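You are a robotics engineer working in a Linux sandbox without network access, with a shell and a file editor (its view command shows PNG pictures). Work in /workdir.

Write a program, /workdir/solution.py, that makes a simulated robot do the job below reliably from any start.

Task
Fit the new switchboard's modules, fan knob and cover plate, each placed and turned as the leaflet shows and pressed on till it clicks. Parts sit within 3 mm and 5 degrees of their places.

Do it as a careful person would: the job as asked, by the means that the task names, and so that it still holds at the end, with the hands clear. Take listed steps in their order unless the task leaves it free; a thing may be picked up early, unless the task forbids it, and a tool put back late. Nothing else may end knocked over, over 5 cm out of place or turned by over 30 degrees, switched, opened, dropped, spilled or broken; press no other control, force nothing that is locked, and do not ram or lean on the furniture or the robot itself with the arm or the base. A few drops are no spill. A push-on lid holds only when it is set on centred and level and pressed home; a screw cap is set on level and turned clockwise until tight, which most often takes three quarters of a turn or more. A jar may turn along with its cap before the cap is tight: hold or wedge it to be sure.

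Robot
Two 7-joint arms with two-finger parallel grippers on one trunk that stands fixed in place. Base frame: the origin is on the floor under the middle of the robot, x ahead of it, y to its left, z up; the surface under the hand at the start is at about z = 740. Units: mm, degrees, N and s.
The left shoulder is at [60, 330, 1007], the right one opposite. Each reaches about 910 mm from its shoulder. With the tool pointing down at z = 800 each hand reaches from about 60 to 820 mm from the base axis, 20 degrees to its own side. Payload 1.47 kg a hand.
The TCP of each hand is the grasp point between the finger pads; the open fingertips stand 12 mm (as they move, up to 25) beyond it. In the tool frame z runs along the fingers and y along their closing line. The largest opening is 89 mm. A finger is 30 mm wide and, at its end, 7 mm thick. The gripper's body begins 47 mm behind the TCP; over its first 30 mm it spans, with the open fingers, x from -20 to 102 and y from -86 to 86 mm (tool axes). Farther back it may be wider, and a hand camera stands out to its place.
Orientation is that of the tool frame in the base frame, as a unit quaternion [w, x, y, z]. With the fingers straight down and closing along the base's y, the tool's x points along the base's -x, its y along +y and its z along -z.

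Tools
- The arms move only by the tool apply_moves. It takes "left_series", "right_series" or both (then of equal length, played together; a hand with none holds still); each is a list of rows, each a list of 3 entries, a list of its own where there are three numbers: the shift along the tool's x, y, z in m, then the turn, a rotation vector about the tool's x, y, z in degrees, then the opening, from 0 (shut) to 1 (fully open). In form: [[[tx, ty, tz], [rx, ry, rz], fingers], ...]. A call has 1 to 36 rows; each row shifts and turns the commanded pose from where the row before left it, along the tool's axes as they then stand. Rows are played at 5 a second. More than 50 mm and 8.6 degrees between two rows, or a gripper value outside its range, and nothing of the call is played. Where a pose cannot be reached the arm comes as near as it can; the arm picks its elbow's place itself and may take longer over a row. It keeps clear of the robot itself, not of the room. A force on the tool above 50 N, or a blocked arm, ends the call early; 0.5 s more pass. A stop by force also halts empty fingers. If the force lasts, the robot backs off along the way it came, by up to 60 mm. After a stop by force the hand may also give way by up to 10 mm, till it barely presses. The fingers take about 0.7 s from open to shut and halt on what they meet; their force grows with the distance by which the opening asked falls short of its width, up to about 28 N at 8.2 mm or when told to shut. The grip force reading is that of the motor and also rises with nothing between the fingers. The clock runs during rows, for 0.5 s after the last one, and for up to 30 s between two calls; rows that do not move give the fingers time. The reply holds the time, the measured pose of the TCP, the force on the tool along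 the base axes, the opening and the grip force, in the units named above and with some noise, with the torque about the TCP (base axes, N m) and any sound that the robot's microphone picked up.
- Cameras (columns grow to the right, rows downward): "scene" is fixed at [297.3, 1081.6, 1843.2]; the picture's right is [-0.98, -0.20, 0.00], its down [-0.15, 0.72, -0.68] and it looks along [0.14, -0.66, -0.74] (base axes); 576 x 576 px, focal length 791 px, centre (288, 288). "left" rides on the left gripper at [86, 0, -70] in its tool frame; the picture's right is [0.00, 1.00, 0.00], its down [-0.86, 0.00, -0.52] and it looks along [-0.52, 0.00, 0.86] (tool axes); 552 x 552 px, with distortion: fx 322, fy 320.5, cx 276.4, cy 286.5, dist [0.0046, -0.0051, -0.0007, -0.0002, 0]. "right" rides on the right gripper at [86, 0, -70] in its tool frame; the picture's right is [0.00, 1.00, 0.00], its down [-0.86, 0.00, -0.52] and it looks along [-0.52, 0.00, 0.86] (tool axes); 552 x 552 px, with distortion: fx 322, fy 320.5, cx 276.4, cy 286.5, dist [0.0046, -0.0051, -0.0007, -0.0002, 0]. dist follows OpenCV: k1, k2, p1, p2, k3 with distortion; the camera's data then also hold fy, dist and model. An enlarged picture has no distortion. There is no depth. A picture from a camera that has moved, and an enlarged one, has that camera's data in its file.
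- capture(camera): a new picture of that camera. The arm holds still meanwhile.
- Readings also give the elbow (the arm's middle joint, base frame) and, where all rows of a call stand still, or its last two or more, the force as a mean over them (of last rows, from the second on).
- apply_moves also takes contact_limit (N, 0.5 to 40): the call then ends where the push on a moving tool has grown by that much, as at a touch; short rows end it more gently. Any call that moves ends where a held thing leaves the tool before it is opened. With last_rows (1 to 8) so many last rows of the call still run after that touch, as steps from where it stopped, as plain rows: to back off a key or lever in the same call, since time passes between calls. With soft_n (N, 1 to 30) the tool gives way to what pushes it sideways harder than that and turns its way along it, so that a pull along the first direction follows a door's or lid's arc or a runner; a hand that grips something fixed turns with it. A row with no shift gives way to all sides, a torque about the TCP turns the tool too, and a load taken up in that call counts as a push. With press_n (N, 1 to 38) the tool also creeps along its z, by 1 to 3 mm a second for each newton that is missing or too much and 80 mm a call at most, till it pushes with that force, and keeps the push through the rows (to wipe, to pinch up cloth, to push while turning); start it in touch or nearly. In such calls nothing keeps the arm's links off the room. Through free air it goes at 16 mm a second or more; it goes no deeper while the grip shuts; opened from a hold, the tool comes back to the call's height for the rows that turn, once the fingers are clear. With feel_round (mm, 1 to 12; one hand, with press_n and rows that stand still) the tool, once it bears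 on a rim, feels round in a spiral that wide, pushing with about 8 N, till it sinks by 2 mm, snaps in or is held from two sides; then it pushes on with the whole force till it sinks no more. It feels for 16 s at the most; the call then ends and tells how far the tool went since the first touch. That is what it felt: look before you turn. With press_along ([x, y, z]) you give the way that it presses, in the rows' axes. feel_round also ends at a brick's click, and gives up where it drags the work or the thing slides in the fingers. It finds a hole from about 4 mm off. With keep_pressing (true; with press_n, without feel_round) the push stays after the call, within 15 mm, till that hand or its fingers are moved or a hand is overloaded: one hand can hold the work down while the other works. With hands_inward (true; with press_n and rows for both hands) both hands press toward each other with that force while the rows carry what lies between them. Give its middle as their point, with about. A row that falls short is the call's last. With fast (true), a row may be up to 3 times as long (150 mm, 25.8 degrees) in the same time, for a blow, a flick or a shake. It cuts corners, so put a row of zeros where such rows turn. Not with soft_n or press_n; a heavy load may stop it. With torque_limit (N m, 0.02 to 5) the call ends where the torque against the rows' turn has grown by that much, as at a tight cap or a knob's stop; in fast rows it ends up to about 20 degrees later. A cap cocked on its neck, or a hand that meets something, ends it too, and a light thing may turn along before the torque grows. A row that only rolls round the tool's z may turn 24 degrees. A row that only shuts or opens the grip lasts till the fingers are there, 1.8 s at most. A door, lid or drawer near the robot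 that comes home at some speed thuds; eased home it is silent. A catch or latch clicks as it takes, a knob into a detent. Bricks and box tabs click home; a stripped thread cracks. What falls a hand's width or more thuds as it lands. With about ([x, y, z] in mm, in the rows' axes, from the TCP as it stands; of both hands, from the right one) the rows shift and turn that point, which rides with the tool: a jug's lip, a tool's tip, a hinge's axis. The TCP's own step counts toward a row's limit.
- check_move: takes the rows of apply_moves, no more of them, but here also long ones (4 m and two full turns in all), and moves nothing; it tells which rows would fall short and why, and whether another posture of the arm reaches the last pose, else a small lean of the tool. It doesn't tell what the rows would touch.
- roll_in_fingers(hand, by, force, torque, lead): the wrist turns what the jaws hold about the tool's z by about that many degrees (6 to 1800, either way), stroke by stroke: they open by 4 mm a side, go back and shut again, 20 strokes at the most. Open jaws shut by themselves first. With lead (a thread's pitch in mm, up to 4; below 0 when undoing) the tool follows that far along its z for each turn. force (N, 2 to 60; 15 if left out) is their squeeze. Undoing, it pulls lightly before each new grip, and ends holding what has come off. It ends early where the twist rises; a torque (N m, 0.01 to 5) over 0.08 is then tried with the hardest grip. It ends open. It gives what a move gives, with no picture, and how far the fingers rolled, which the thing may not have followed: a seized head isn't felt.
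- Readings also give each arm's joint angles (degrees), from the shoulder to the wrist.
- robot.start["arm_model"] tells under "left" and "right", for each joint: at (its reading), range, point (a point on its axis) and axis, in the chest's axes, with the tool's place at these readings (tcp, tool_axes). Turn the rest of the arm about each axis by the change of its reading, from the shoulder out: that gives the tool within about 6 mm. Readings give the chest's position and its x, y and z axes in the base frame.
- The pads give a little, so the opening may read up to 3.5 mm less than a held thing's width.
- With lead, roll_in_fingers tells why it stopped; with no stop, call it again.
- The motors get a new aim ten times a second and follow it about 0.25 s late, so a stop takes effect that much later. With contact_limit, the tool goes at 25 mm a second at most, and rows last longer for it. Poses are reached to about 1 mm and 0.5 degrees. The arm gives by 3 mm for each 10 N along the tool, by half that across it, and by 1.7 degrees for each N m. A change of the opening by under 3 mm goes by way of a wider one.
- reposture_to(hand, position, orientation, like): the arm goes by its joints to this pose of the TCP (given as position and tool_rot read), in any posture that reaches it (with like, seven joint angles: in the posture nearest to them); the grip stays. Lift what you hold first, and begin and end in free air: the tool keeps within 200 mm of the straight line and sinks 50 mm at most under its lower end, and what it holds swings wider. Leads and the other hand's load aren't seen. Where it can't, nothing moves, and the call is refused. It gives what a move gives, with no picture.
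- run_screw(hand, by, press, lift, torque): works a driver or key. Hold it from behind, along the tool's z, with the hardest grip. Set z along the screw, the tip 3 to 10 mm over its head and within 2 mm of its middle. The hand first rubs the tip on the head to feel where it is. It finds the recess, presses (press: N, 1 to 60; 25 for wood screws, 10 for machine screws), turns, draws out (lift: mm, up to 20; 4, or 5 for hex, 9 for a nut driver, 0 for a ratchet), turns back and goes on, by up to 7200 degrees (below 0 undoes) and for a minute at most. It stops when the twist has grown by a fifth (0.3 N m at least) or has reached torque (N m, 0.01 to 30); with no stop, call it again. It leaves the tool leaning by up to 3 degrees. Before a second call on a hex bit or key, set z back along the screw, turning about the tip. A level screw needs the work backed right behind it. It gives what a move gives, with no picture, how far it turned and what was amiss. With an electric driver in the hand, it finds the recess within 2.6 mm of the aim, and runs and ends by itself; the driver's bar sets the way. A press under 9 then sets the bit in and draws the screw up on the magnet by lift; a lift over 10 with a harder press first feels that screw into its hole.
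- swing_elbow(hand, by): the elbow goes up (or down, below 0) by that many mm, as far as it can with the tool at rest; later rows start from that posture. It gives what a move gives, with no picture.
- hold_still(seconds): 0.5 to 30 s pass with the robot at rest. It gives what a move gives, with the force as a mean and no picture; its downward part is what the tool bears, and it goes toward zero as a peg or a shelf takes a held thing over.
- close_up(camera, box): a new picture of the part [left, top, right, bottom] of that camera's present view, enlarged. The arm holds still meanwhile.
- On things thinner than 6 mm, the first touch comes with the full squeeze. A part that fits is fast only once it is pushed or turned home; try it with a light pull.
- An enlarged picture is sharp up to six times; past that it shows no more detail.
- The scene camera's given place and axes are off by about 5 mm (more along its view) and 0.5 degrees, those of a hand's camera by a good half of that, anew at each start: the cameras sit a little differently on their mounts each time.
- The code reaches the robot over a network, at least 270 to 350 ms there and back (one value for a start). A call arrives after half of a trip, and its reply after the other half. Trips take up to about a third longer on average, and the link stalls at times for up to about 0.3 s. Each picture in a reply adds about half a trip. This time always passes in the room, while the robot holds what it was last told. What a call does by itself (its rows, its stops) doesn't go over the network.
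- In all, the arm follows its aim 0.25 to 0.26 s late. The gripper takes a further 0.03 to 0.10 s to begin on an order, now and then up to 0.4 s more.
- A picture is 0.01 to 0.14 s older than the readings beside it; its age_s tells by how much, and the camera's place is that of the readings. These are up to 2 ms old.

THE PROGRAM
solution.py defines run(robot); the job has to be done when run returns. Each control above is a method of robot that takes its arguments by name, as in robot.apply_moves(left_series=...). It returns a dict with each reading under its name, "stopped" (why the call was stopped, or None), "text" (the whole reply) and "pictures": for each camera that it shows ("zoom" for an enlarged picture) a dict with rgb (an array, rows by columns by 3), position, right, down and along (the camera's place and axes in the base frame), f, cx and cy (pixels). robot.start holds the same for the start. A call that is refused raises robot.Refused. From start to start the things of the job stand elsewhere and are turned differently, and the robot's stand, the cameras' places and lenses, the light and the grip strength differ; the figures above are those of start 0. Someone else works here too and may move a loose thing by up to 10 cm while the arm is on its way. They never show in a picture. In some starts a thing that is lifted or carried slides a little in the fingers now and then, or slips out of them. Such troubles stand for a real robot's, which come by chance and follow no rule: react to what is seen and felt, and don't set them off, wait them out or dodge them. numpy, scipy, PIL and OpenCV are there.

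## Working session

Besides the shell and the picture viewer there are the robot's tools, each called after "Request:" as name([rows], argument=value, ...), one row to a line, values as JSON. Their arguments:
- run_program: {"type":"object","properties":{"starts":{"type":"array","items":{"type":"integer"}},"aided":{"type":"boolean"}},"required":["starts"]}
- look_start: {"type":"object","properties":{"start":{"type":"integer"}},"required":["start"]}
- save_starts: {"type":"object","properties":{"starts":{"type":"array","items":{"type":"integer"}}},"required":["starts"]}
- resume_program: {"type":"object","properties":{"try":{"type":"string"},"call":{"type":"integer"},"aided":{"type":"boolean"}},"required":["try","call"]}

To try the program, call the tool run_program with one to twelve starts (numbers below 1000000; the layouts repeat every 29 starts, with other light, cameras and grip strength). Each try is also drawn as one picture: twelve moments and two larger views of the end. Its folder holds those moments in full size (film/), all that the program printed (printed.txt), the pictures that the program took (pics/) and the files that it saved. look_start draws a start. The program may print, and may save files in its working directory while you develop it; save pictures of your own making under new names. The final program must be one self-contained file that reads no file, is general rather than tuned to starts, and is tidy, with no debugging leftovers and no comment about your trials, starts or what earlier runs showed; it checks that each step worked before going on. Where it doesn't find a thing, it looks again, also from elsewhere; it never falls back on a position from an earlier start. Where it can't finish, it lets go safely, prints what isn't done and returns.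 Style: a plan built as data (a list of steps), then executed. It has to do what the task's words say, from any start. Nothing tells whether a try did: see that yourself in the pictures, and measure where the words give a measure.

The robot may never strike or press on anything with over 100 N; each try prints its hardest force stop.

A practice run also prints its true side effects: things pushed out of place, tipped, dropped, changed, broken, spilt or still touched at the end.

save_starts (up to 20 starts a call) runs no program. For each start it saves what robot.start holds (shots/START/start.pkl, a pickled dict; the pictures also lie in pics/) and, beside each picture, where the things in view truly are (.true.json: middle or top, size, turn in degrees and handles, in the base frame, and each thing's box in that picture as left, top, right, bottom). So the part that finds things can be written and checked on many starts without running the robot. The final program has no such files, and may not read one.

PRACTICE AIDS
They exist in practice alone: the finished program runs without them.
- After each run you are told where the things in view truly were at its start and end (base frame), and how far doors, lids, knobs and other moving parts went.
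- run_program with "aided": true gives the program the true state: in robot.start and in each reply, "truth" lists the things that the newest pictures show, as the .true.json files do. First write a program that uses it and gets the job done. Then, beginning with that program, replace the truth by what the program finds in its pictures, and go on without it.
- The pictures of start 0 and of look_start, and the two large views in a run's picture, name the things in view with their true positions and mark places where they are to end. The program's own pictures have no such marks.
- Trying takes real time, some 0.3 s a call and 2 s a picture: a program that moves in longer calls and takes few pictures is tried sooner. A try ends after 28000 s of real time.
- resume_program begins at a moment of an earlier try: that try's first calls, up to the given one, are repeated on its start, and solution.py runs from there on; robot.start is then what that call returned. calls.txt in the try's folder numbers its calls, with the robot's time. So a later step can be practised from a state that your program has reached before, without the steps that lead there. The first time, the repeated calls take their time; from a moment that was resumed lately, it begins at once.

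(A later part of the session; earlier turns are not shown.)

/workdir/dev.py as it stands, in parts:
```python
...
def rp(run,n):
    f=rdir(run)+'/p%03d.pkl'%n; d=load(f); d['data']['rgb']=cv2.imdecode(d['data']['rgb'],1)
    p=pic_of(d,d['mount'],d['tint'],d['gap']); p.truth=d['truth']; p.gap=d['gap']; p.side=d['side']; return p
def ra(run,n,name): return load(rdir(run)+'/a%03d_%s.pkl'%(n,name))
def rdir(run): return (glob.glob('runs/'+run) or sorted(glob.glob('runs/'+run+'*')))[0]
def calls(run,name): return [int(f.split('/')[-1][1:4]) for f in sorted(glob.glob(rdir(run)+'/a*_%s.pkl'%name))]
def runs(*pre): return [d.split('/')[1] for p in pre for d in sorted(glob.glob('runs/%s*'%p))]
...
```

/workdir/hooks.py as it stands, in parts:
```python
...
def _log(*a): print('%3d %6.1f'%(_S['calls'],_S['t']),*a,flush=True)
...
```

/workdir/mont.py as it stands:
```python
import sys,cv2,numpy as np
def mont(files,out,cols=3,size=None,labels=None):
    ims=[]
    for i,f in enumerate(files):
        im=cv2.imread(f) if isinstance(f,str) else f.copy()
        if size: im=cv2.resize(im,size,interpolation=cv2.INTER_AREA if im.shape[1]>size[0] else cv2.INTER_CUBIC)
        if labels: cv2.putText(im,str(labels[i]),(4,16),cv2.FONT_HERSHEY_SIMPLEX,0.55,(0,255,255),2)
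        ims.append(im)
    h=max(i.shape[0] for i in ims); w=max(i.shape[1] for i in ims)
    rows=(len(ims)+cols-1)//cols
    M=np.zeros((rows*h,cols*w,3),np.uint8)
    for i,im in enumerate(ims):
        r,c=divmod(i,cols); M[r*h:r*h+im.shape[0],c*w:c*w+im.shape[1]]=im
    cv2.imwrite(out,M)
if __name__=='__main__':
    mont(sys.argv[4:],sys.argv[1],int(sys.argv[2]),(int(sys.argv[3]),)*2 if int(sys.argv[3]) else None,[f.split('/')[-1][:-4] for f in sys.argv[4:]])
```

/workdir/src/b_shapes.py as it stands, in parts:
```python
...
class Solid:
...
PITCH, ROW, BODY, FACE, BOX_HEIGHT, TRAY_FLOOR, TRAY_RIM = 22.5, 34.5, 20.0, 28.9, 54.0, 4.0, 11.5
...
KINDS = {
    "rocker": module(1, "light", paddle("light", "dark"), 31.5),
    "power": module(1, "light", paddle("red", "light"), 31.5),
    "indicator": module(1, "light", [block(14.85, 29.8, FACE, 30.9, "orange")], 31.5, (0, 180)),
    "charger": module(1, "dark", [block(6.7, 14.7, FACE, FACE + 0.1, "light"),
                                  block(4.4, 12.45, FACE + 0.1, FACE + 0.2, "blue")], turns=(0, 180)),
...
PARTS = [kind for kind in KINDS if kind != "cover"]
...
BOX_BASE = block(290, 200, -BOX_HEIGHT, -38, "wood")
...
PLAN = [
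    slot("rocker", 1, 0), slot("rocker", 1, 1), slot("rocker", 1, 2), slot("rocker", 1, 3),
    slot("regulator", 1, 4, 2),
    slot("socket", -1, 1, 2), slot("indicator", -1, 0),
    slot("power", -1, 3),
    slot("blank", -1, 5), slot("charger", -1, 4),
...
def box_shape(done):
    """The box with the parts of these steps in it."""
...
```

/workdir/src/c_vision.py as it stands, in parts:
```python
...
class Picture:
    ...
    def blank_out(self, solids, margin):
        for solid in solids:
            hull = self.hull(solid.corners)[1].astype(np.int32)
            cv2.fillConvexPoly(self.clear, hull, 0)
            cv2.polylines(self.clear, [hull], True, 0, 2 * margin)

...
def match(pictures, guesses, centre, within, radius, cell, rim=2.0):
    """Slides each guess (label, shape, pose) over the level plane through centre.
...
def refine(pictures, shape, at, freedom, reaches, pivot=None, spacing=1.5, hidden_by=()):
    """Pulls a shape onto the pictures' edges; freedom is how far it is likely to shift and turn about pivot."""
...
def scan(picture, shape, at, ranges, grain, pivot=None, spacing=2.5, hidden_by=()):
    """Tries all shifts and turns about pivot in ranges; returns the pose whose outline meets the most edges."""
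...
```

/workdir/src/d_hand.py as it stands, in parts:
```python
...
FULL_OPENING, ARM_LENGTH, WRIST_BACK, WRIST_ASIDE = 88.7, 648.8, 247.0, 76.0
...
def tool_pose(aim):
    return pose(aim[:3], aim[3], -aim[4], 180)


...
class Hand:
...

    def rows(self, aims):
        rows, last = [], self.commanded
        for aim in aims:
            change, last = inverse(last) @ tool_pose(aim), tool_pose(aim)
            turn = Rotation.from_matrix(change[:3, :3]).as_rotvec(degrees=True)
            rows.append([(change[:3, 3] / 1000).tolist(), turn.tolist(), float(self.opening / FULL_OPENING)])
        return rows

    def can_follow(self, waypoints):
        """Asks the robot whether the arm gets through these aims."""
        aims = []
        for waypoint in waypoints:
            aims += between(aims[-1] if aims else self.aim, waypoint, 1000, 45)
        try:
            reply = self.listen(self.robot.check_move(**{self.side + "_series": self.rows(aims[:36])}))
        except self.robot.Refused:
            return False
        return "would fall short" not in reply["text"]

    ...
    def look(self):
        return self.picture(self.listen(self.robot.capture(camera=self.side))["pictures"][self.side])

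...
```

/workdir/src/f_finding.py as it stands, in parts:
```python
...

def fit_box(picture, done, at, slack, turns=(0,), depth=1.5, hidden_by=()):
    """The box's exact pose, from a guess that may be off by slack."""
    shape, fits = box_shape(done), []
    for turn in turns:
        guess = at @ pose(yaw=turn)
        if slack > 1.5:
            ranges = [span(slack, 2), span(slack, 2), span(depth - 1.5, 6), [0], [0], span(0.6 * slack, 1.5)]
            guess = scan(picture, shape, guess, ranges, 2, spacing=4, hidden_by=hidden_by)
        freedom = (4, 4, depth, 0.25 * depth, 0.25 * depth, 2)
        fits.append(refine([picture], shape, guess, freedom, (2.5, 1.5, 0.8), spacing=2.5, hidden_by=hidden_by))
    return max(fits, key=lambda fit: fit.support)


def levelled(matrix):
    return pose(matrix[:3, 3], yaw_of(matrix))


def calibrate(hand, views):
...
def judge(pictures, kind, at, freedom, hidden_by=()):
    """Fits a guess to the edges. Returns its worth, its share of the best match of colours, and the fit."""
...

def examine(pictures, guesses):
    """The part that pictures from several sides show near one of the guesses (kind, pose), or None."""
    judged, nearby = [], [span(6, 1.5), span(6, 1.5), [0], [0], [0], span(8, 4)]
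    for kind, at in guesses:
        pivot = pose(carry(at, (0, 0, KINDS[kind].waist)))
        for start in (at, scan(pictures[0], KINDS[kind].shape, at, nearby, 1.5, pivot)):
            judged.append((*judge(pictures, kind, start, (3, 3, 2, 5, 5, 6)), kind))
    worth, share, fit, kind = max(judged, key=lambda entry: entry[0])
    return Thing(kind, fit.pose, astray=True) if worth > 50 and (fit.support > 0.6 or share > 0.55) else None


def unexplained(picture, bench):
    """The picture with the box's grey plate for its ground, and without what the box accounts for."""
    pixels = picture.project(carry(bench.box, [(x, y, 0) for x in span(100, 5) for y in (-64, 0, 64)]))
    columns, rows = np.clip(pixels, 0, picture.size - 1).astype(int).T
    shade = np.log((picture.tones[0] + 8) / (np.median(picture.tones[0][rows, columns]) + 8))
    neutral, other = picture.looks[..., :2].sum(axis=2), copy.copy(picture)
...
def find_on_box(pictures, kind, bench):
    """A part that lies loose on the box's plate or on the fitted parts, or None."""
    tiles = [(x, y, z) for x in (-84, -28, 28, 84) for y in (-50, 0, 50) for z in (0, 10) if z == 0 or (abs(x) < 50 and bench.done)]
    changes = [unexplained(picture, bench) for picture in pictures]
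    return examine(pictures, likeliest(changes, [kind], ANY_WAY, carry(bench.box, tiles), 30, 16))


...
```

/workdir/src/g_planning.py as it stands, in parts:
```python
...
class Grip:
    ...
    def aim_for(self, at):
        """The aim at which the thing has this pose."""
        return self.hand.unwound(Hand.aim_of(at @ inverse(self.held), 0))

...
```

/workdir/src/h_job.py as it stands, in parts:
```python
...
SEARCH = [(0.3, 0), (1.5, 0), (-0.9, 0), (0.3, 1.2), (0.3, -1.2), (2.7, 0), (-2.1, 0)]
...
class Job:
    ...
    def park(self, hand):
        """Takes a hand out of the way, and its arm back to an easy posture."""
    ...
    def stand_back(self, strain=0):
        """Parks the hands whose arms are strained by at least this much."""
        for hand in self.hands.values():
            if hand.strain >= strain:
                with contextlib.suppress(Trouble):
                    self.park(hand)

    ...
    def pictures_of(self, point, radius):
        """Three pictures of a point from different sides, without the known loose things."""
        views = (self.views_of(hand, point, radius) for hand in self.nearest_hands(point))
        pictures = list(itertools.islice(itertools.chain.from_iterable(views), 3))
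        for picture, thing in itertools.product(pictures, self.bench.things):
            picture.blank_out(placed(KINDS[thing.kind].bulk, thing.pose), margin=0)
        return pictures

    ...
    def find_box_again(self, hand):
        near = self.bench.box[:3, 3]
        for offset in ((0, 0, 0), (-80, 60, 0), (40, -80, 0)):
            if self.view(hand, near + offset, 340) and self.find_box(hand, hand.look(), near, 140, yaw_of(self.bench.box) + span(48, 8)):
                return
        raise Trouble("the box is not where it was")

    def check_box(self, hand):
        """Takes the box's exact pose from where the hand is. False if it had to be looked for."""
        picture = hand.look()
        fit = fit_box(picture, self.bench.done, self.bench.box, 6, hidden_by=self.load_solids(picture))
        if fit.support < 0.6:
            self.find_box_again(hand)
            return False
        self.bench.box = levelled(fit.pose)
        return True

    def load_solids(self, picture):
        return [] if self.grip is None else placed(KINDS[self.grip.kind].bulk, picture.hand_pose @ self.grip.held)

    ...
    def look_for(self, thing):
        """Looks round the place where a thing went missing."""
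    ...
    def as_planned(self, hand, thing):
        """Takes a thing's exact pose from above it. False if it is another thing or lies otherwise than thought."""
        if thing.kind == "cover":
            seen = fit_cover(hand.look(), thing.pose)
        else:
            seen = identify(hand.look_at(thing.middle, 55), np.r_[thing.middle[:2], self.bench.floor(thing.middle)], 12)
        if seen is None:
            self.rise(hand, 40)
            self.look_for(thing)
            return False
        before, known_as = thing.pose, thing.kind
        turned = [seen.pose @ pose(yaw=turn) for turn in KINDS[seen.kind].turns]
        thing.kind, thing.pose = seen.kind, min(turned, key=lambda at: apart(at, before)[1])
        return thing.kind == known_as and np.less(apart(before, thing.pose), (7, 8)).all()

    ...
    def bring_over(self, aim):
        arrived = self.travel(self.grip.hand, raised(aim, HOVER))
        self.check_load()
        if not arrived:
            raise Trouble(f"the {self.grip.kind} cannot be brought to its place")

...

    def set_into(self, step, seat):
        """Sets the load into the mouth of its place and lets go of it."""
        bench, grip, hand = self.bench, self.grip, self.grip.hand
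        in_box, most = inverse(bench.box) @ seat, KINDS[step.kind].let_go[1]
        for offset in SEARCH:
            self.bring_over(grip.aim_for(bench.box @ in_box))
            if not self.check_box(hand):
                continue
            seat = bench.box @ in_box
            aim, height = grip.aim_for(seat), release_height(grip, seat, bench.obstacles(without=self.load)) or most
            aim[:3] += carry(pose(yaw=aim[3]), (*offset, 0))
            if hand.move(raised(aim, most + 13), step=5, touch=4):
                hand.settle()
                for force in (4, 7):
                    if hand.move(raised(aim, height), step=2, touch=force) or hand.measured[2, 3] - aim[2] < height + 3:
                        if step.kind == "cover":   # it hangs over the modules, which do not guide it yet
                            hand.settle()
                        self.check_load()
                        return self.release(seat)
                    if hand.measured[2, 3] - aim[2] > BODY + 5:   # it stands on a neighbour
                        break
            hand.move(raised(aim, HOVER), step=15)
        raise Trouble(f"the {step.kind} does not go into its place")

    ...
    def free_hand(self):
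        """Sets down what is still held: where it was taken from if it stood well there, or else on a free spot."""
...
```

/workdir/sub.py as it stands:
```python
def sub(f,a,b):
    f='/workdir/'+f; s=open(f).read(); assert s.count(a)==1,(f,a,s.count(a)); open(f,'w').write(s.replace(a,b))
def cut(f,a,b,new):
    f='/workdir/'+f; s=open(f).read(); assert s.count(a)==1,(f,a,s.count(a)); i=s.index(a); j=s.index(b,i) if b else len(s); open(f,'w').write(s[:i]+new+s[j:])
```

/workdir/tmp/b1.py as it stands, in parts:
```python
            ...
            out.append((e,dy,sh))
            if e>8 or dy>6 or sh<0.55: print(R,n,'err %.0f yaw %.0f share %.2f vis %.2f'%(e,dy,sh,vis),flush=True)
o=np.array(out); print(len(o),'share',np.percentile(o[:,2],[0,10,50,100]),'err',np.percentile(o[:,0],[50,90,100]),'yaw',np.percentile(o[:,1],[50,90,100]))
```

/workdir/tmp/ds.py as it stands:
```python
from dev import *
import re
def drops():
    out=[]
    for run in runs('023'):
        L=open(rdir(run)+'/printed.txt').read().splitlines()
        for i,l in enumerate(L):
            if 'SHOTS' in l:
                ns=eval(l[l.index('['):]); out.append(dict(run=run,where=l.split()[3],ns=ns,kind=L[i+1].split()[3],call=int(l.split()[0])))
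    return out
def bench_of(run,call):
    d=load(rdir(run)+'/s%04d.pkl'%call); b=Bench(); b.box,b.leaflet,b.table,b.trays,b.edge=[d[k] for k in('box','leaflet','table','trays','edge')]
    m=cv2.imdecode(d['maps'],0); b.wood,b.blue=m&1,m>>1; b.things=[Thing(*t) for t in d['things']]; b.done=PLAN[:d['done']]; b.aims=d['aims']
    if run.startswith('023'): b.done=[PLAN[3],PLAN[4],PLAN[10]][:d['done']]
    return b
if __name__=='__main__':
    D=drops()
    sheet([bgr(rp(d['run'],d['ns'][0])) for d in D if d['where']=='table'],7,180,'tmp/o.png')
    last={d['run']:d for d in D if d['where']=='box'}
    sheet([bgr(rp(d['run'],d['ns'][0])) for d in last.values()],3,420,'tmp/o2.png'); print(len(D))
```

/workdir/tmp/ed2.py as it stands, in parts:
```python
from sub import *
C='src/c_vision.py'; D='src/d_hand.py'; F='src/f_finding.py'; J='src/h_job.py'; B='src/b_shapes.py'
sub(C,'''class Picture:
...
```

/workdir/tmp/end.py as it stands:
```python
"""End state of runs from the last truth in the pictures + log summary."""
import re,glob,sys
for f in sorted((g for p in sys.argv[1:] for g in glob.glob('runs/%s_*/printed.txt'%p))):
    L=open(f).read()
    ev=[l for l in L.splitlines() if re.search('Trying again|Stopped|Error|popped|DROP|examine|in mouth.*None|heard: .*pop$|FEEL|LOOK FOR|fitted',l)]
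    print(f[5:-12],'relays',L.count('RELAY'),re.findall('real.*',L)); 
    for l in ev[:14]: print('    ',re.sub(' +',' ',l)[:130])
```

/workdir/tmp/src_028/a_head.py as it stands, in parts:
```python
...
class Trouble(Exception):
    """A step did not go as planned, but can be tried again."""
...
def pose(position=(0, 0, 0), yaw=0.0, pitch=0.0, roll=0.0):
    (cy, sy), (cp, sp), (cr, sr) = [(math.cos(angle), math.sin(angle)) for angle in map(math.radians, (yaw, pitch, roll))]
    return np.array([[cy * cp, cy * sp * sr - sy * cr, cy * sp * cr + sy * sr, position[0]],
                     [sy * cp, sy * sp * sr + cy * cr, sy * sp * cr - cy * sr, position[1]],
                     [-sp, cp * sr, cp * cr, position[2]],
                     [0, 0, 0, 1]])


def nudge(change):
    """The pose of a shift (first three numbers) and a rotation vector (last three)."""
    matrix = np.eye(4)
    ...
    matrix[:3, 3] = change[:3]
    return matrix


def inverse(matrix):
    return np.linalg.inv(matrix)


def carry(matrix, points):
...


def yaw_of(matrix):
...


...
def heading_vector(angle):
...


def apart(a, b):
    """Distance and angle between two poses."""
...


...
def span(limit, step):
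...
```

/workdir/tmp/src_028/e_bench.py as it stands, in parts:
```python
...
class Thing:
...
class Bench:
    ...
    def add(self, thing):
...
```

```bash
cd /workdir && ./lg 029_start286 298 340 150 | grep -v "identify.*None" | head -24; cat > tmp/v28.py <<'E'
import sys; sys.path.insert(0,'tmp')
from ds import *
R='029_start286'
c=[int(f[-8:-4]) for f in sorted(glob.glob(rdir(R)+'/s0*.pkl'))]; print(c)
b=bench_of(R,[x for x in c if x<=295][-1]); print(b.edge[:,0].round().tolist())
E
./py tmp/v28.py
```

```text
298 767.7 move r ok to [695.4 -182.4 783.9 -58.9 -24. ] off [0.7 -0.4 1.6 0.2 0.2] F [0.1 0.6 0.3] gap 36.7 
299 769.6 grip 0 gap 22.1 
303 778.7 move r ok to [448.2 -163. 787. -29.7 58.7] off [0.7 -1.1 -0.2 0. -0.2] F [-0.3 -0.1 -0.3] gap 22.1 
304 781.4 move r stop to [448.2 -163. 769. -29.7 58.7] off [-1. -0.8 2.1 0. -0.2] F [0. -0.3 0.4] gap 22.1 
305 782.6 grip 28 gap 27.6 
308 786.6 wound right [52. -74. -48. 140. -53. 87. 22.]
309 788.8 unwound right [-7. -39. -16. 145. -5. 58. -19.]
310 788.8 plan rocker [464. -172. 739.8] y60.0 t0.0 left w44 pick [464. -172. 780. -120. -0.] place [672. 59. 814. 10. -0.] seat d8 [-7. -39. -16. 145
313 794.5 identify p74 [464. -172. 740.] rocker [463.3 -172.4 740.1] y-119.8 t0.0 rocker w466 sh0.69 sup0.98 | err [-0.7 0.6 0.1] y0.2 tilt0
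314 794.5 plan rocker [463.3 -172.4 740.1] y-119.8 t0.0 left w44 pick [463. -172. 781. 60. 0.] place [672. 59. 814. 10. -0.] seat d8 [42. 43. 13. 80. 
317 805.0 identify p75 [463. -172. 740.] rocker [463.1 -172.4 740. ] y-119.6 t0.0 rocker w488 sh0.78 sup0.98 | err [-0.9 0.6 -0. ] y0.4 tilt0
318 810.8 move l ok to [463.1 -172.4 780.5 60.4 -0. ] off [1.6 0.9 -0.4 0. -0.1] F [0.1 1.2 -0.3] gap 60.1 
319 812.8 grip 0 gap 44.7 
323 817.7 box p76 [655. 91. 794.1] y-169.6 t0.3 sup0.92 | err [-0.1 -0.1 0.1] y0.4 tilt0
323 817.7 inhand | err [-0.4 0.1 -0. ] y-0.4 tilt0
324 820.0 move l ok to [673.9 59.4 841.5 10.4 -0. ] off [0.6 -0.5 -1.4 -0.3 -0.1] F [-0.7 -0.4 0.2] gap 44.7 
324 820.0 settled [0.6 -0.5 -1.4]
325 822.7 move l ok to [673.9 59.4 824.5 10.4 -0. ] off [-0.2 -0.5 2.3 0.2 -0.1] F [0.4 1.2 2.8] gap 44.7 
326 823.9 grip 51 gap 50.5 
327 825.0 press rocker
330 828.2 grip 0 gap 0.0 
331 832.0 move l stop to [679.3 60.4 823.9 10.4 15. ] off [0.7 0.1 14.2 -0.3 0. ] F [0.1 1.1 1.6] gap 0.0 
332 834.3 SOUND heard: snap
332 834.3 move l stop to [679.3 60.4 818.9 10.4 15. ] off [1.2 -0.5 17.2 0.3 0.5] F [-0.9 0.1 1.1] gap 0.0 heard: snap 
[58, 88, 112, 150, 171, 184, 207, 237, 241, 291, 306, 313]
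[[1000.0, -548.0], [1012.0, -272.0], [1012.0, -252.0], [952.0, 308.0], [856.0, 640.0], [736.0, 756.0], [472.0, 760.0], [432.0, 760.0], [428.0, 748.0], [428.0, -168.0], [432.0, -496.0], [544.0, -548.0]]
```

```bash
cd /workdir && grep -E "DROP| plan " runs/029_start286/printed.txt | head -5 | sed 's/  */ /g' | cut -c1-170; grep -h -B12 "slipped" runs/02[4567]*/printed.txt | grep -E "plan|move . stop|move . SHORT|LOOK|slipped|identify.*(rocker|power|blank|knob|charger|indicator|socket|regulator) \[" | sed 's/  */ /g' | cut -c1-190 | head -20
```

```text
 61 125.3 plan rocker [542.6 -70.9 739.8] y85.2 t0.0 left w44 pick [543. -71. 780. -95. -0.] place [717. 67. 815. 10. 0.] seat d8 [ 14. -46. -32. 145. -22. 62. -4.]
 70 148.2 DROP rocker from [705. 57. 853.] ([682.0, 39.0, 810.0], 170.0, 0) on box
 89 203.6 plan rocker [681.8 39.4 794.6] y169.8 t0.5 left w21 pick [ 682. 40. 837. -100. -0.] place [ 464. 52. 782. -120. -0.] RELAY d8 [ 15. -46. -33. 144. -22. 62. -4.]
 97 226.2 DROP rocker from [462. 88. 842.] ([641.0, -156.0, 760.0], -68.0, 0) 
113 280.9 plan rocker [ 640.3 -155.2 743.9] y-68.2 t0.0 right w44 pick [ 641. -157. 785. 112. 24.] place [714. 67. 816. 10. 24.] seat d8 [ -8. -39. -15. 146. -5. 58. -19.
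179 375.0 move r stop to [ 546.9 -117.9 780. 60. 35. ] off [ 0.5 -0.1 2.1 0.2 0. ] F [-0.6 0.5 1. ] gap 44.5 
184 382.4 plan socket [ 548. -116. 739.8] y150.0 t0.0 left w44 pick [ 548. -116. 780. -120. 0.] place [659. 34. 814. -0. 0.] seat d8 [-23. -36. -3. 144. 6. 59. -28.]
187 387.9 identify p40 [ 548. -116. 740.] socket [ 548.1 -116.5 739.8] y150.4 t0.0 socket w706 sh0.89 sup1.00 | err [ 0.1 -0.5 -0.2] y-0.6 tilt0
192 401.4 move l stop to [658.7 34.2 857.2 -0.2 0. ] off [-152.4 -7.2 -17.3 -103.7 -0.1] F [ 0.5 -0.1 -0.8] gap 0.3 ['stopped in row 10 (left hand): the held thing left the tool; the command
193 402.6 LOOK FOR socket [506.3 27. 864.9]
197 406.1 identify p42 [523. -23. 740.] socket [522.1 -22.1 739. ] y157.0 t0.0 socket w601 sh0.95 sup1.00 | err [ 0.1 -0.1 -1. ] y-0.0 tilt0
Trying again: the socket slipped from the fingers.
185 358.9 move r stop to [726.5 -2.5 819.7 77. 25. ] off [ 0.5 0.3 14.2 -0.2 -0.1] F [-0.8 0.1 1.4] gap 0.0 heard: snap 
187 360.2 plan regulator [523.2 44.8 739.6] y151.2 t0.0 right w44 pick [522. 45. 780. -29. 12.] place [727. -39. 815. 92. 12.] seat d8 [ 10. 53. 20. 61. 6. 55. -60.]
190 365.5 identify p38 [523. 45. 740.] regulator [523.8 45.4 740.8] y151.4 t0.0 regulator w668 sh0.89 sup0.99 | err [-0.2 0.4 0.8] y0.4 tilt0
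195 377.5 move r stop to [727.1 -38.9 855.6 92. 12. ] off [-138.4 58.1 -1.3 -84. 0.2] F [ 1.6 -1.6 -0.4] gap 0.1 ['stopped in row 9 (right hand): the held thing left the tool; the commanded 
196 378.6 LOOK FOR regulator [588.7 19.2 879.3]
202 387.6 identify p40 [538. 35. 740.] regulator [538.2 34.4 739.3] y157.0 t0.0 regulator w530 sh0.93 sup0.85 | err [ 0.2 -0.6 -0.7] y-0.0 tilt0
203 387.6 identify p41 [460. -13. 740.] charger [458.9 -12.9 739.1] y177.7 t0.0 charger w347 sh0.42 sup0.95 | err [-0.1 0.1 -0.9] y179.7 tilt0
Trying again: the regulator slipped from the fingers.
```

```bash
cd /workdir && cat > tmp/ed3.py <<'E'
from sub import *
C='src/c_vision.py'; D='src/d_hand.py'; F='src/f_finding.py'; J='src/h_job.py'; B='src/b_shapes.py'
cut(F,'    shape, fits = box_shape(done), []','def levelled','''    shape, fits = box_shape(done), []
    ranges = [span(slack, 2), span(slack, 2), span(depth - 1.5, 6), [0], [0], span(0.6 * slack, 1.5)]
    freedom = (4, 4, depth, 0.25 * depth, 0.25 * depth, 2)
    for turn in turns:
        guess = scan(picture, shape, at @ pose(yaw=turn), ranges, 2, spacing=4, hidden_by=hidden_by)
        for shift in (0, -PITCH, PITCH):   # the rows of holes also match fairly well one place further on
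            fits.append(refine([picture], shape, guess @ pose((shift, 0, 0)), freedom, (2.5, 1.5, 0.8), spacing=2.5, hidden_by=hidden_by))
    return max(fits, key=lambda fit: fit.support)


''')
cut(J,'    def check_box','    def load_solids','''    def check_box(self, hand):
        """Takes the box's exact pose from where the hand is. False if the box or the hand has gone elsewhere."""
        picture, before = hand.look(), self.bench.box
        fit = fit_box(picture, self.bench.done, before, 6, hidden_by=self.load_solids(picture))
        if fit.support < 0.65 or apart(fit.pose, before)[0] > 8:
            self.find_box_again(hand)
            return False
        self.bench.box = levelled(fit.pose)
        return True

''')
sub(J,'''        for offset in SEARCH:
            self.bring_over(grip.aim_for(bench.box @ in_box))
            if not self.check_box(hand):
                continue
            seat = bench.box @ in_box
''','''        for offset in SEARCH:
            seat = self.hover_over(in_box)
''')
sub(J,'''    def set_into(self''','''    def hover_over(self, in_box):
        """Brings the load over a pose in the box's frame. Returns that pose as it is seen from there."""
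        for _ in range(3):
            self.bring_over(self.grip.aim_for(self.bench.box @ in_box))
            if self.check_box(self.grip.hand):
                return self.bench.box @ in_box
        raise Trouble("the box cannot be made out from above")

    def set_into(self''')
cut(D,'    def rows(self, aims)','    def can_follow','''    def rows(self, aims, sharpest=8.5):
        """What a row cannot turn is left for the next one."""
        rows, last = [], self.commanded
        for aim in aims:
            change = inverse(last) @ tool_pose(aim)
            turn = Rotation.from_matrix(change[:3, :3]).as_rotvec(degrees=True)
            turn *= sharpest / max(np.linalg.norm(turn), sharpest)
            last = last @ nudge(np.r_[change[:3, 3], turn])
            rows.append([(change[:3, 3] / 1000).tolist(), turn.tolist(), float(self.opening / FULL_OPENING)])
        return rows

''')
sub(D,"self.rows(aims[:36])","self.rows(aims[:36], sharpest=180)")
sub(J,"with contextlib.suppress(Trouble):\n                    self.park(hand)","with contextlib.suppress(Trouble, self.robot.Refused):\n                    self.park(hand)")
sub(J,'''without the known loose things."""
''','''without the known loose things."""
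        self.stand_back(strain=85)
''')
sub(J,'''            self.look_for(thing)
            return False
        before, known_as''','''            self.look_for(thing)
            for other in self.bench.things:   # if it is still seen there from aside, it does not stand level
                other.astray |= other.kind in PARTS and math.dist(other.middle, thing.middle) < 8
            return False
        before, known_as''')
E
./py tmp/ed3.py; cat > tmp/b3.py <<'E'
# displaced priors: how often is a wrong box pose accepted?
from dev import *
import random
rnd=random.Random(int(sys.argv[1])); items=[]
for R in runs('024','027','029'):
    if R in('029_start287','029_start292'): continue
    for n in calls(R,'box'):
        a=ra(R,n,'box')
        if a['hidden']: items.append((R,n))
rnd.shuffle(items); res=[]; t0=time.time()
for R,n in items:
    if time.time()-t0>420: break
    a=ra(R,n,'box'); p=rp(R,n)
    if 'dist' not in p.data: continue
    hid=[]
    for c in a['hidden']: s=Solid.__new__(Solid); s.corners=c; hid.append(s)
    true=levelled(a['result']); done=PLAN[:a['done']]
    f0=fit_box(p,done,a['at'],6,hidden_by=hid)
    if apart(f0.pose,a['result'])[0]>1: print('CHANGED',R,n,apart(f0.pose,a['result']),f0.support)
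    for k in range(4):
        d=[(rnd.choice([-1,1])*rnd.choice([1,1,2,3])*PITCH+rnd.uniform(-6,6),rnd.uniform(-6,6)),(rnd.uniform(-60,60),rnd.uniform(-30,30)),(rnd.uniform(-25,25),rnd.choice([-1,1])*rnd.uniform(20,75))][min(k//2+rnd.randrange(2)*(k>1),2)]
        prior=true@pose((*d,0),rnd.uniform(-3,3)); f=fit_box(p,done,prior,6,hidden_by=hid)
        e=apart(f.pose,true)[0]; mv=apart(f.pose,prior)[0]
        res.append((e,mv,f.support))
        if e>2.5 and mv<8 and f.support>0.55: print(R,n,'done',a['done'],'disp',np.round(d),'err %.1f sup %.2f (true %.2f)'%(e,f.support,f0.support),flush=True)
r=np.array(res); w=r[r[:,0]>2.5]; print(len(r),'wrong',len(w),'support of wrong',np.percentile(w[:,2],[50,90,99,100]))
E
(OMP_NUM_THREADS=1 ./py tmp/b3.py 0 > tmp/b1_old.txt 2>&1 &) ; OMP_NUM_THREADS=1 ./py tmp/b3.py 1 > tmp/b1_new.txt 2>&1; sleep 8; tail -20 tmp/b1_old.txt; echo; tail -20 tmp/b1_new.txt
```

```text
024_start204 47 done 5 disp [69. -3.] err 67.3 sup 0.56 (true 0.95)
029_start294 52 done 3 disp [43.  5.] err 45.1 sup 0.61 (true 0.94)
029_start284 73 done 11 disp [-47.  -1.] err 49.1 sup 0.57 (true 0.80)
027_start240 54 done 11 disp [-43.   1.] err 49.8 sup 0.65 (true 0.84)
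024_start224 62 done 10 disp [-40.   3.] err 35.3 sup 0.57 (true 0.95)
027_start249 78 done 11 disp [39.  2.] err 39.5 sup 0.66 (true 0.90)
029_start291 195 done 10 disp [43. -4.] err 39.3 sup 0.55 (true 0.92)
344 wrong 248 support of wrong [0.39 0.66 0.81 0.84]

027_start232 48 done 9 disp [-49.   4.] err 45.0 sup 0.57 (true 0.95)
024_start204 41 done 3 disp [70.  5.] err 67.4 sup 0.59 (true 0.96)
027_start235 34 done 1 disp [14.  2.] err 7.6 sup 0.58 (true 1.00)
027_start246 28 done 0 disp [-43.  -2.] err 45.0 sup 0.78 (true 1.00)
024_start216 29 done 1 disp [-22.  -2.] err 17.0 sup 0.57 (true 0.98)
024_start216 29 done 1 disp [70.  5.] err 68.7 sup 0.57 (true 0.98)
029_start293 64 done 9 disp [-44.   6.] err 45.0 sup 0.58 (true 0.87)
029_start293 68 done 10 disp [ 6. 26.] err 28.6 sup 0.55 (true 0.92)
027_start238 57 done 11 disp [-48.   1.] err 48.9 sup 0.63 (true 0.82)
027_start239 72 done 11 disp [53. -5.] err 51.7 sup 0.73 (true 0.86)
024_start216 39 done 5 disp [-50.   2.] err 44.9 sup 0.68 (true 0.87)
024_start216 39 done 5 disp [-42.   1.] err 44.9 sup 0.68 (true 0.87)
348 wrong 260 support of wrong [0.42 0.66 0.81 0.84]
```

```bash
cd /workdir && cat > tmp/ed4.py <<'E'
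from sub import *
F='src/f_finding.py'
cut(F,'    shape, fits = box_shape(done), []','def levelled','''    shape, fits = box_shape(done), []
    nearby = [span(slack, 2), span(slack, 2), span(depth - 1.5, 6), [0], [0], span(0.6 * slack, 1.5)]
    lengthwise = [span(110, 1)] + [[0]] * 5   # its long edges and its holes also match fairly well further along
    freedom = (4, 4, depth, 0.25 * depth, 0.25 * depth, 2)
    for turn in turns:
        guess = at @ pose(yaw=turn)
        for ranges, grain in ((nearby, 2), (lengthwise, 1)):
            guess = scan(picture, shape, guess, ranges, grain, spacing=4, hidden_by=hidden_by)
            fits.append(refine([picture], shape, guess, freedom, (2.5, 1.5, 0.8), spacing=2.5, hidden_by=hidden_by))
            guess = fits[-1].pose
    return max(fits, key=lambda fit: fit.evidence)


''')
E
./py tmp/ed4.py; sed -i 's/>420/>330/' tmp/b3.py; (OMP_NUM_THREADS=1 ./py tmp/b3.py 0 > tmp/b1_old.txt 2>&1 &) ; OMP_NUM_THREADS=1 ./py tmp/b3.py 1 > tmp/b1_new.txt 2>&1; sleep 8; tail -20 tmp/b1_old.txt; echo; tail -20 tmp/b1_new.txt
```

```text
024_start227 50 done 5 disp [-64.   6.] err 67.2 sup 0.60 (true 0.85)
027_start240 54 done 11 disp [71.  2.] err 69.2 sup 0.56 (true 0.85)
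027_start250 44 done 0 disp [-44.  -4.] err 45.0 sup 0.74 (true 1.00)
024_start208 63 done 11 disp [66. -4.] err 69.4 sup 0.60 (true 0.85)
024_start208 63 done 11 disp [-48.  -0.] err 49.3 sup 0.59 (true 0.85)
027_start249 78 done 11 disp [72. -2.] err 69.2 sup 0.61 (true 0.90)
027_start235 36 done 2 disp [63.  2.] err 67.5 sup 0.73 (true 0.98)
027_start235 36 done 2 disp [64.  3.] err 67.5 sup 0.73 (true 0.98)
332 wrong 160 support of wrong [0.32 0.55 0.76 0.84]

024_start224 49 done 5 disp [  1. -21.] err 15.0 sup 0.55 (true 0.97)
027_start246 28 done 0 disp [-43.  -2.] err 45.0 sup 0.78 (true 1.00)
024_start216 29 done 1 disp [70.  5.] err 74.8 sup 0.62 (true 0.98)
029_start283 57 done 4 disp [18. -1.] err 22.5 sup 0.84 (true 1.00)
029_start283 57 done 4 disp [21. -1.] err 22.5 sup 0.84 (true 1.00)
029_start293 68 done 10 disp [ 6. 26.] err 28.6 sup 0.55 (true 0.92)
029_start289 112 done 11 disp [62.  3.] err 65.9 sup 0.72 (true 0.97)
027_start239 72 done 11 disp [53. -5.] err 51.7 sup 0.74 (true 0.87)
029_start293 41 done 2 disp [73. -3.] err 67.5 sup 0.73 (true 0.98)
024_start208 32 done 0 disp [-47.  -1.] err 45.0 sup 0.74 (true 1.00)
024_start216 39 done 5 disp [-50.   2.] err 44.9 sup 0.68 (true 0.87)
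024_start216 39 done 5 disp [-42.   1.] err 44.9 sup 0.68 (true 0.87)
024_start227 48 done 5 disp [-68.   1.] err 67.3 sup 0.60 (true 0.86)
328 wrong 158 support of wrong [0.33 0.68 0.82 0.84]
```

```bash
cd /workdir && cat > tmp/b3.py <<'E'
# displaced priors: how often is a wrong box pose accepted?
from dev import *
import random
rnd=random.Random(int(sys.argv[1])); items=[]
for R in runs('024','027','029'):
    if R in('029_start287','029_start292'): continue
    for n in calls(R,'box'):
        a=ra(R,n,'box')
        if a['hidden']: items.append((R,n))
rnd.shuffle(items); res=[]; t0=time.time(); S=[]
for R,n in items:
    if time.time()-t0>300: break
    a=ra(R,n,'box'); p=rp(R,n)
    if 'dist' not in p.data: continue
    hid=[]
    for c in a['hidden']: s=Solid.__new__(Solid); s.corners=c; hid.append(s)
    true=levelled(a['result']); done=PLAN[:a['done']]
    p.blank_out(hid,1)
    for k in range(2):
        prior=true@pose((rnd.uniform(-100,100),rnd.uniform(-40,40),0),rnd.uniform(-6,6)) if k else true
        near=prior[:3,3]; g=[(None,[BOX_BASE]+box_shape(done),pose(near,yaw_of(prior)+y)) for y in span(8,4)]
        sc,sh,_,at=match([p],g,near,120,radius=200,cell=4,rim=0)[0]; e=apart(at,true)[0]; S.append((e,sh))
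        if e>8: print(R,n,a['done'],k,'err',carry(inverse(true),at[:3,3]).round(),'share %.2f'%sh,flush=True)
r=np.array(S); print(len(r),np.percentile(r[:,0],[50,90,99,100]),np.percentile(r[:,1],[0,1,10,50]),(time.time()-t0)/len(r))
E
(OMP_NUM_THREADS=1 ./py tmp/b3.py 0 > tmp/b1_old.txt 2>&1 &) ; OMP_NUM_THREADS=1 ./py tmp/b3.py 1 > tmp/b1_new.txt 2>&1; sleep 8; tail -14 tmp/b1_old.txt; echo; tail -14 tmp/b1_new.txt
```

```text
029_start289 54 4 1 err [-18.   0.   0.] share 0.44
027_start232 29 0 1 err [17.  1.  0.] share 0.47
027_start250 75 11 0 err [-52.  -0.   0.] share 0.15
027_start250 75 11 1 err [-54.   2.   0.] share 0.16
029_start291 199 11 0 err [-56.  -0.   0.] share 0.16
029_start291 199 11 1 err [-9.  2.  0.] share 0.14
029_start289 38 0 1 err [-20.  -1.   0.] share 0.51
027_start244 39 2 1 err [12. -0.  0.] share 0.58
027_start246 56 11 0 err [-52.  -0.   0.] share 0.15
027_start246 56 11 1 err [-55.  -2.   0.] share 0.13
027_start242 63 11 0 err [-52.  -0.   0.] share 0.16
027_start232 55 11 0 err [-52.  -1.   0.] share 0.17
027_start232 55 11 1 err [-51.  -1.   0.] share 0.15
804 [ 1.13  5.66 55.31 61.19] [0.12 0.15 0.4  0.51] 0.16428754549121383

024_start218 57 11 1 err [-55.  -2.   0.] share 0.15
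024_start216 45 8 1 err [-8.  2.  0.] share 0.45
024_start224 53 7 1 err [-9. -0.  0.] share 0.46
027_start250 75 11 0 err [-52.  -0.   0.] share 0.15
027_start250 75 11 1 err [-9.  0.  0.] share 0.14
029_start284 34 1 0 err [-32.   1.   0.] share 0.55
029_start284 34 1 1 err [-35.   0.   0.] share 0.56
029_start289 37 0 1 err [-14.  -2.   0.] share 0.51
029_start284 57 6 0 err [-61.  -2.   0.] share 0.48
024_start204 60 11 0 err [-52.  -0.   0.] share 0.16
024_start204 60 11 1 err [-51.   1.   0.] share 0.15
029_start289 50 2 1 err [ 9. -0.  0.] share 0.50
027_start248 31 0 0 err [9. 1. 0.] share 0.53
804 [ 1.05  5.96 55.27 61.19] [0.13 0.15 0.41 0.51] 0.16219717353137572
```

```bash
cd /workdir && cat > tmp/ed4.py <<'E'
from sub import *
F='src/f_finding.py'
cut(F,'def fit_box(','def levelled','''def fit_box(picture, done, at, slack, turns=(0,), depth=1.5, hidden_by=()):
    """The box's exact pose, from a guess that may be off by slack.

    Its long edges and its rows of holes also match fairly well further along, so those places are compared too.
    """
    def fitted(guess, ranges, grain):
        guess = scan(picture, shape, guess, ranges, grain, spacing=4, hidden_by=hidden_by)
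        return refine([picture], shape, guess, (4, 4, depth, 0.25 * depth, 0.25 * depth, 2), (2.5, 1.5, 0.8), spacing=2.5, hidden_by=hidden_by)

    shape, fits = box_shape(done), []
    for turn in turns:
        first = fitted(at @ pose(yaw=turn), [span(slack, 2), span(slack, 2), span(depth - 1.5, 6), [0], [0], span(0.6 * slack, 1.5)], 2)
        fits += [first] + [fitted(levelled(first.pose) @ pose((shift, 0, 0)), [span(12, 1), span(1, 1)] + [[0]] * 4, 1) for shift in span(4 * PITCH, PITCH)]
    return max(fits, key=lambda fit: fit.evidence)


''')
E
./py tmp/ed4.py; cat > tmp/b3.py <<'E'
# displaced priors: how often is a wrong box pose accepted?
from dev import *
import random
rnd=random.Random(int(sys.argv[1])); items=[]
for R in runs('024','027','029'):
    if R in('029_start287','029_start292'): continue
    for n in calls(R,'box'):
        a=ra(R,n,'box')
        if a['hidden']: items.append((R,n))
rnd.shuffle(items); res=[]; t0=time.time()
items=[[('027_start250',44),('027_start235',36),('027_start246',28),('024_start208',63),('029_start284',57)],[('029_start283',57),('029_start289',112),('027_start239',72),('024_start216',39),('029_start284',34)]][int(sys.argv[1])%2]+items
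for R,n in items:
    if time.time()-t0>500: break
    a=ra(R,n,'box'); p=rp(R,n)
    if 'dist' not in p.data: continue
    hid=[]
    for c in a['hidden']: s=Solid.__new__(Solid); s.corners=c; hid.append(s)
    true=levelled(a['result']); done=PLAN[:a['done']]
    f0=fit_box(p,done,a['at'],6,hidden_by=hid)
    if apart(f0.pose,a['result'])[0]>1: print('CHANGED',R,n,a['done'],np.round(apart(f0.pose,a['result']),1),'%.2f'%f0.support)
    for k in range(3):
        d=[(rnd.choice([-1,1])*rnd.choice([1,2,3])*PITCH+rnd.uniform(-6,6),rnd.uniform(-6,6)),(rnd.uniform(-80,80),rnd.uniform(-6,6)),(rnd.uniform(-50,50),rnd.uniform(-50,50))][k]
        prior=true@pose((*d,0),rnd.uniform(-3,3)); f=fit_box(p,done,prior,6,hidden_by=hid)
        e=apart(f.pose,true)[0]; mv=apart(f.pose,prior)[0]
        res.append((e,mv,f.support))
        if e>2.5 and mv<8 and f.support>0.5: print(R,n,'done',a['done'],'disp',np.round(d),'err %.1f sup %.2f (true %.2f)'%(e,f.support,f0.support),flush=True)
r=np.array(res); w=r[r[:,0]>2.5]; print(len(r),'wrong',len(w),'support of wrong',np.percentile(w[:,2],[50,90,99,100]),'%.1fs each'%((time.time()-t0)/len(r)*.75))
E
(OMP_NUM_THREADS=1 ./py tmp/b3.py 0 > tmp/b1_old.txt 2>&1 &) ; OMP_NUM_THREADS=1 ./py tmp/b3.py 1 > tmp/b1_new.txt 2>&1; sleep 12; tail -20 tmp/b1_old.txt; echo; tail -20 tmp/b1_new.txt
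```

```text
105 wrong 29 support of wrong [0.29 0.5  0.65 0.66] 3.6s each

111 wrong 28 support of wrong [0.25 0.45 0.52 0.53] 3.5s each
```

```bash
cd /workdir && cat tmp/e1.py | head -30; cat > tmp/e5.py <<'E'
import sys; sys.path.insert(0,'tmp')
from ds import *
def last(run,call): return max(c for c in [int(f[-8:-4]) for f in glob.glob(rdir(run)+'/s0*.pkl')] if c<=call)
cases=[('029_start283',624,(130,131,132),'knob'),('029_start283',562,(111,112,113),'knob'),('029_start288',564,(163,164,165),'rocker'),('029_start288',177,(48,49,50),'rocker'),('028_start259',163,(42,43,44),'rocker'),('028_start259',203,(50,51,52),'rocker')]
for run,call,ns,kind in cases[int(sys.argv[1])::2]:
    b=bench_of(run,last(run,call)); P=[rp(run,n) for n in ns]; t0=time.process_time()
    r=find_on_box(P,kind,b)
    T=[t for t in P[-1].truth if kind in t['name']]
    for w,sh,f,kd in examine.last[:2]:
        c=carry(f.pose,(0,0,T[0]['size'][2]/2)); t=min(T,key=lambda t:np.linalg.norm(t['centre']-c))
        print(run,call,bool(r),'w%d sh%.2f sup%.2f'%(w,sh,f.support),(c-t['centre']).round(1),'tilt %.0f/%d'%(math.degrees(math.acos(f.pose[2,2])),t['tilt']),'%.0fs'%(time.process_time()-t0),flush=True)
E
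(OMP_NUM_THREADS=1 ./py tmp/e5.py 0 > tmp/b1_old.txt 2>&1 &) ; OMP_NUM_THREADS=1 ./py tmp/e5.py 1 > tmp/b1_new.txt 2>&1; sleep 5; cat tmp/b1_old.txt tmp/b1_new.txt
```

```text
import sys; sys.path.insert(0,'tmp')
from ds import *
def mid(kind,at):
    c=corners_of(KINDS[kind].shape); return carry(at,(c.min(0)+c.max(0))/2)
if __name__=='__main__':
    where=sys.argv[1]; ims=[]; neg=len(sys.argv)>2
    for d in drops():
        if d['where']!=where: continue
        P=[rp(d['run'],n) for n in d['ns']]; b=bench_of(d['run'],d['call']); t0=time.time()
        line=[l for l in open(rdir(d['run'])+'/printed.txt') if 'DROPPED' in l and int(l.split()[0])>=d['call']][0]
        c=np.array(eval(line[line.rindex('['):line.rindex(']')+1])); tilt=line.split()[-1]
        if neg:
            if d['kind']!='power': continue
            for k in ('charger','socket','knob'):
                r=find_on_box(P,[k],b); w,sh,f,k=examine.last[0]; print(d['run'][4:],k,r is not None,'w%d sh%.2f sup%.2f'%(w,sh,f.support),carry(inverse(b.box),f.pose[:3,3]),flush=True)
            for s in PLAN:
                r=find_in_mouth(P,s,b); print('   mouth',s.kind,s in b.done,'%.2f'%find_in_mouth.last.support,end='')
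            print(); continue
        if where=='table':
            spot=np.r_[c[:2]+(6,-5),b.floor(c)]; r=examine(P,likeliest(P,[d['kind']],UPRIGHT+ON_A_SIDE+FACE_DOWN,[spot],20,16))
        else:
            if c[2]<795: continue
            r=find_on_box(P,[d['kind']],b)
        J=examine.last
        w,sh,f,k=J[0]; m=mid(k,f.pose); pickle.dump((k,f.pose),open('tmp/drop_%s_%d.pkl'%(d['run'],d['call']),'wb'))
        riv=[e for e in J if np.linalg.norm(mid(e[3],e[2].pose)-m)>4 or abs(e[2].pose[:3,2]@f.pose[:3,2])<.9]
        print(d['run'][4:],k,r is not None,'tilt',tilt,'->%.0f'%math.degrees(math.acos(f.pose[2,2])),'err',(m-c).round(1),'w%d sh%.2f sup%.2f'%(w,sh,f.support),'rival w%d sup%.2f'%(riv[0][0],riv[0][2].support) if riv else '','%.0fs'%(time.time()-t0),flush=True)
029_start283 624 False w-8 sh0.73 sup0.30 [-16.8   8.5   0.3] tilt 86/87 35s
029_start283 624 False w-15 sh0.76 sup0.30 [-16.4   7.6   1. ] tilt 84/87 35s
029_start288 564 False w4 sh0.42 sup0.42 [ 7.1  1.5 10.2] tilt 13/38 36s
029_start288 564 False w-25 sh0.27 sup0.36 [ 1.  20.8 15.2] tilt 168/0 36s
028_start259 163 False w17 sh0.35 sup0.41 [-2.2  0.1  1.8] tilt 94/95 36s
028_start259 163 False w-4 sh0.31 sup0.39 [-0.9 -0.9  4.7] tilt 93/95 36s
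029_start283 562 False w-14 sh0.67 sup0.32 [-15.4  11.3   1. ] tilt 85/87 35s
029_start283 562 False w-16 sh0.73 sup0.24 [-15.1   7.2   0.8] tilt 83/87 35s
029_start288 177 False w5 sh0.43 sup0.38 [ 7.   1.4 10. ] tilt 14/38 36s
029_start288 177 False w0 sh0.43 sup0.36 [7.  1.4 9.7] tilt 9/38 36s
028_start259 203 False w60 sh0.48 sup0.44 [-1.8 -1.1  4.7] tilt 93/95 36s
028_start259 203 False w60 sh0.50 sup0.41 [-2.2 -0.5  3.6] tilt 93/95 36s
```

```bash
cd /workdir && cat > tmp/ed5.py <<'E'
from sub import *
F='src/f_finding.py'
cut(F,'def examine(','    return Thing(kind, fit.pose, astray=True)','''def examine(pictures, guesses):
    """The part that pictures from several sides show near one of the guesses (kind, pose), or None."""
    judged, nearby = [], [span(6, 1.5), span(6, 1.5), [0], [0], [0], span(8, 4)]
    for _ in range(3):
        for kind, at in guesses:
            pivot = pose(carry(at, (0, 0, KINDS[kind].waist)))
            for start in (at, scan(pictures[0], KINDS[kind].shape, at, nearby, 1.5, pivot)):
                judged.append((*judge(pictures, kind, start, (3, 3, 2, 5, 5, 6)), kind))
        worth, share, fit, kind = max(judged, key=lambda entry: entry[0])
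        if fit.support > 0.7 or share < 0.25:
            break
        # It may lean on something, or have sunk into a hole.
        pivot = pose(carry(fit.pose, (0, 0, 15)), yaw_of(fit.pose))
        guesses = [(kind, pivot @ pose((0, 0, -sunk), 0, pitch, roll) @ inverse(pivot) @ fit.pose)
                   for sunk in (0, 8) for pitch, roll in ((0, 0), (20, 0), (-20, 0), (0, 20), (0, -20))]
''')
E
./py tmp/ed5.py; sed -i "s/\[('029_start283',624,(130,131,132),'knob'),('029_start283',562,(111,112,113),'knob'),/[('029_start288',215,(57,58,59),'rocker'),('028_start259',295,(70,71,72),'rocker'),/; s/last\[:2\]/last[:1]/" tmp/e5.py; (OMP_NUM_THREADS=1 ./py tmp/e5.py 0 > tmp/b1_old.txt 2>&1 &) ; OMP_NUM_THREADS=1 ./py tmp/e5.py 1 > tmp/b1_new.txt 2>&1; sleep 8; cat tmp/b1_old.txt tmp/b1_new.txt
```

```text
029_start288 215 True w77 sh0.73 sup0.60 [-0.6  0.3  0.8] tilt 35/38 44s
029_start288 564 True w83 sh0.74 sup0.60 [-0.6  0.2  1.2] tilt 35/38 44s
028_start259 163 False w74 sh0.34 sup0.52 [-0.1  1.2  0.4] tilt 104/95 44s
028_start259 295 True w238 sh0.67 sup0.63 [-0.4 -0.3  0.7] tilt 97/95 44s
029_start288 177 False w70 sh0.46 sup0.49 [ 5.   0.1 -0.3] tilt 10/38 45s
028_start259 203 False w155 sh0.53 sup0.56 [-0.4 -1.5  0.4] tilt 92/95 44s
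```

```bash
cd /workdir && grep -h " examine " runs/02[3-9]*/printed.txt | python3 -c "
import sys,re,numpy as np
T=[];F=[]
for l in sys.stdin:
    m=re.search(r'(\w+) w(-?\d+) sh(\S+) sup(\S+) +\| err \[(.*?)\]',l)
    if m:
        e=np.linalg.norm(np.array(m[5].split(),float)); (T if e<9 else F).append((int(m[2]),float(m[3]),float(m[4]),m[1][:3]))
print(len(T),len(F)); print('true low',sorted(t for t in T if t[0]<200 or t[1]<0.4)); print('false high',sorted(f for f in F if f[0]>20))
"
```

```text
65 68
true low [(9, 0.34, 0.41, 'roc'), (35, -0.01, 0.69, 'cha'), (36, 0.62, 0.53, 'pow'), (67, 0.55, 0.42, 'pow'), (69, 0.49, 0.43, 'roc'), (77, 0.23, 0.61, 'roc'), (95, 0.54, 0.48, 'roc'), (102, 0.56, 0.47, 'roc'), (129, 0.62, 0.5, 'roc'), (182, 0.38, 0.73, 'roc'), (194, 0.51, 0.72, 'roc')]
false high [(21, 0.08, 0.58, 'roc'), (25, 0.07, 0.74, 'kno'), (26, 0.61, 0.34, 'roc'), (28, -0.02, 0.68, 'cha'), (32, -0.02, 0.76, 'roc'), (35, -0.03, 0.57, 'pow'), (35, -0.0, 0.76, 'roc'), (35, 0.38, 0.4, 'roc'), (37, 0.02, 0.79, 'roc'), (38, 0.18, 0.44, 'roc'), (39, 0.14, 0.64, 'roc'), (46, 0.37, 0.44, 'roc'), (52, -0.04, 0.74, 'roc'), (52, 0.1, 0.74, 'roc'), (61, -0.03, 0.9, 'roc')]
```

```bash
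cd /workdir && cat > tmp/ed6.py <<'E'
from sub import *
F='src/f_finding.py'; J='src/h_job.py'
sub(F,"if worth > 50 and (fit.support > 0.6 or share > 0.55) else None","if worth > 60 and share > 0.2 and fit.support > 0.4 else None")
sub(J,'''                return
        raise Trouble("the box is not where it was")''','''                return
        if self.grip is not None:   # the load may hide it
            self.free_hand()
            self.find_box_again(hand)
        raise Trouble("the box is not where it was")''')
E
./py tmp/ed6.py; cat > tmp/x8.py <<'E'
# the belief about the box is displaced as if somebody had moved it
import random
_B=dict(rnd=None,done=set())
_si=Job.set_into
def set_into(j,step,seat):
    if _B['rnd'] is None:
        _B['rnd']=random.Random(int(j.bench.box[0,3]*1000)); _B['steps']={_B['rnd'].randrange(0,4),_B['rnd'].randrange(4,11),11}
    r=_B['rnd']; n=len(j.bench.done)
    if n in _B['steps'] and n not in _B['done']:
        _B['done'].add(n); a=r.choice([0,180,r.uniform(0,360),r.uniform(0,360)])+r.uniform(-8,8); d=r.choice([22.5,45,r.uniform(10,90),r.uniform(10,90)])
        in_box=inverse(j.bench.box)@seat; j.bench.box=j.bench.box@pose(heading_vector(a)*d,r.uniform(-2,2)); seat=j.bench.box@in_box
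        _log('BOXSHIFT',(heading_vector(a)*d).round())
    return _si(j,step,seat)
Job.set_into=set_into
E
sed -i 's/FEEL|LOOK FOR/FEEL|BOXSHIFT|LOOK FOR/' tmp/end.py; sed -i "s/print(('.'\*99+'\\\\n')\*23,end='')/print(('.'*999+'\\\\n')*3,end='')/" hooks.py; grep -n "'\.'\*" hooks.py; python3 build.py --dev tmp/x8.py
```

```text
75:    print(('.'*999+'\n')*3,end=''); print('real %.0f s, cpu %.0f s, %d pictures'%(time.time()-t0,time.process_time(),_S['pics']))
1839 lines
```

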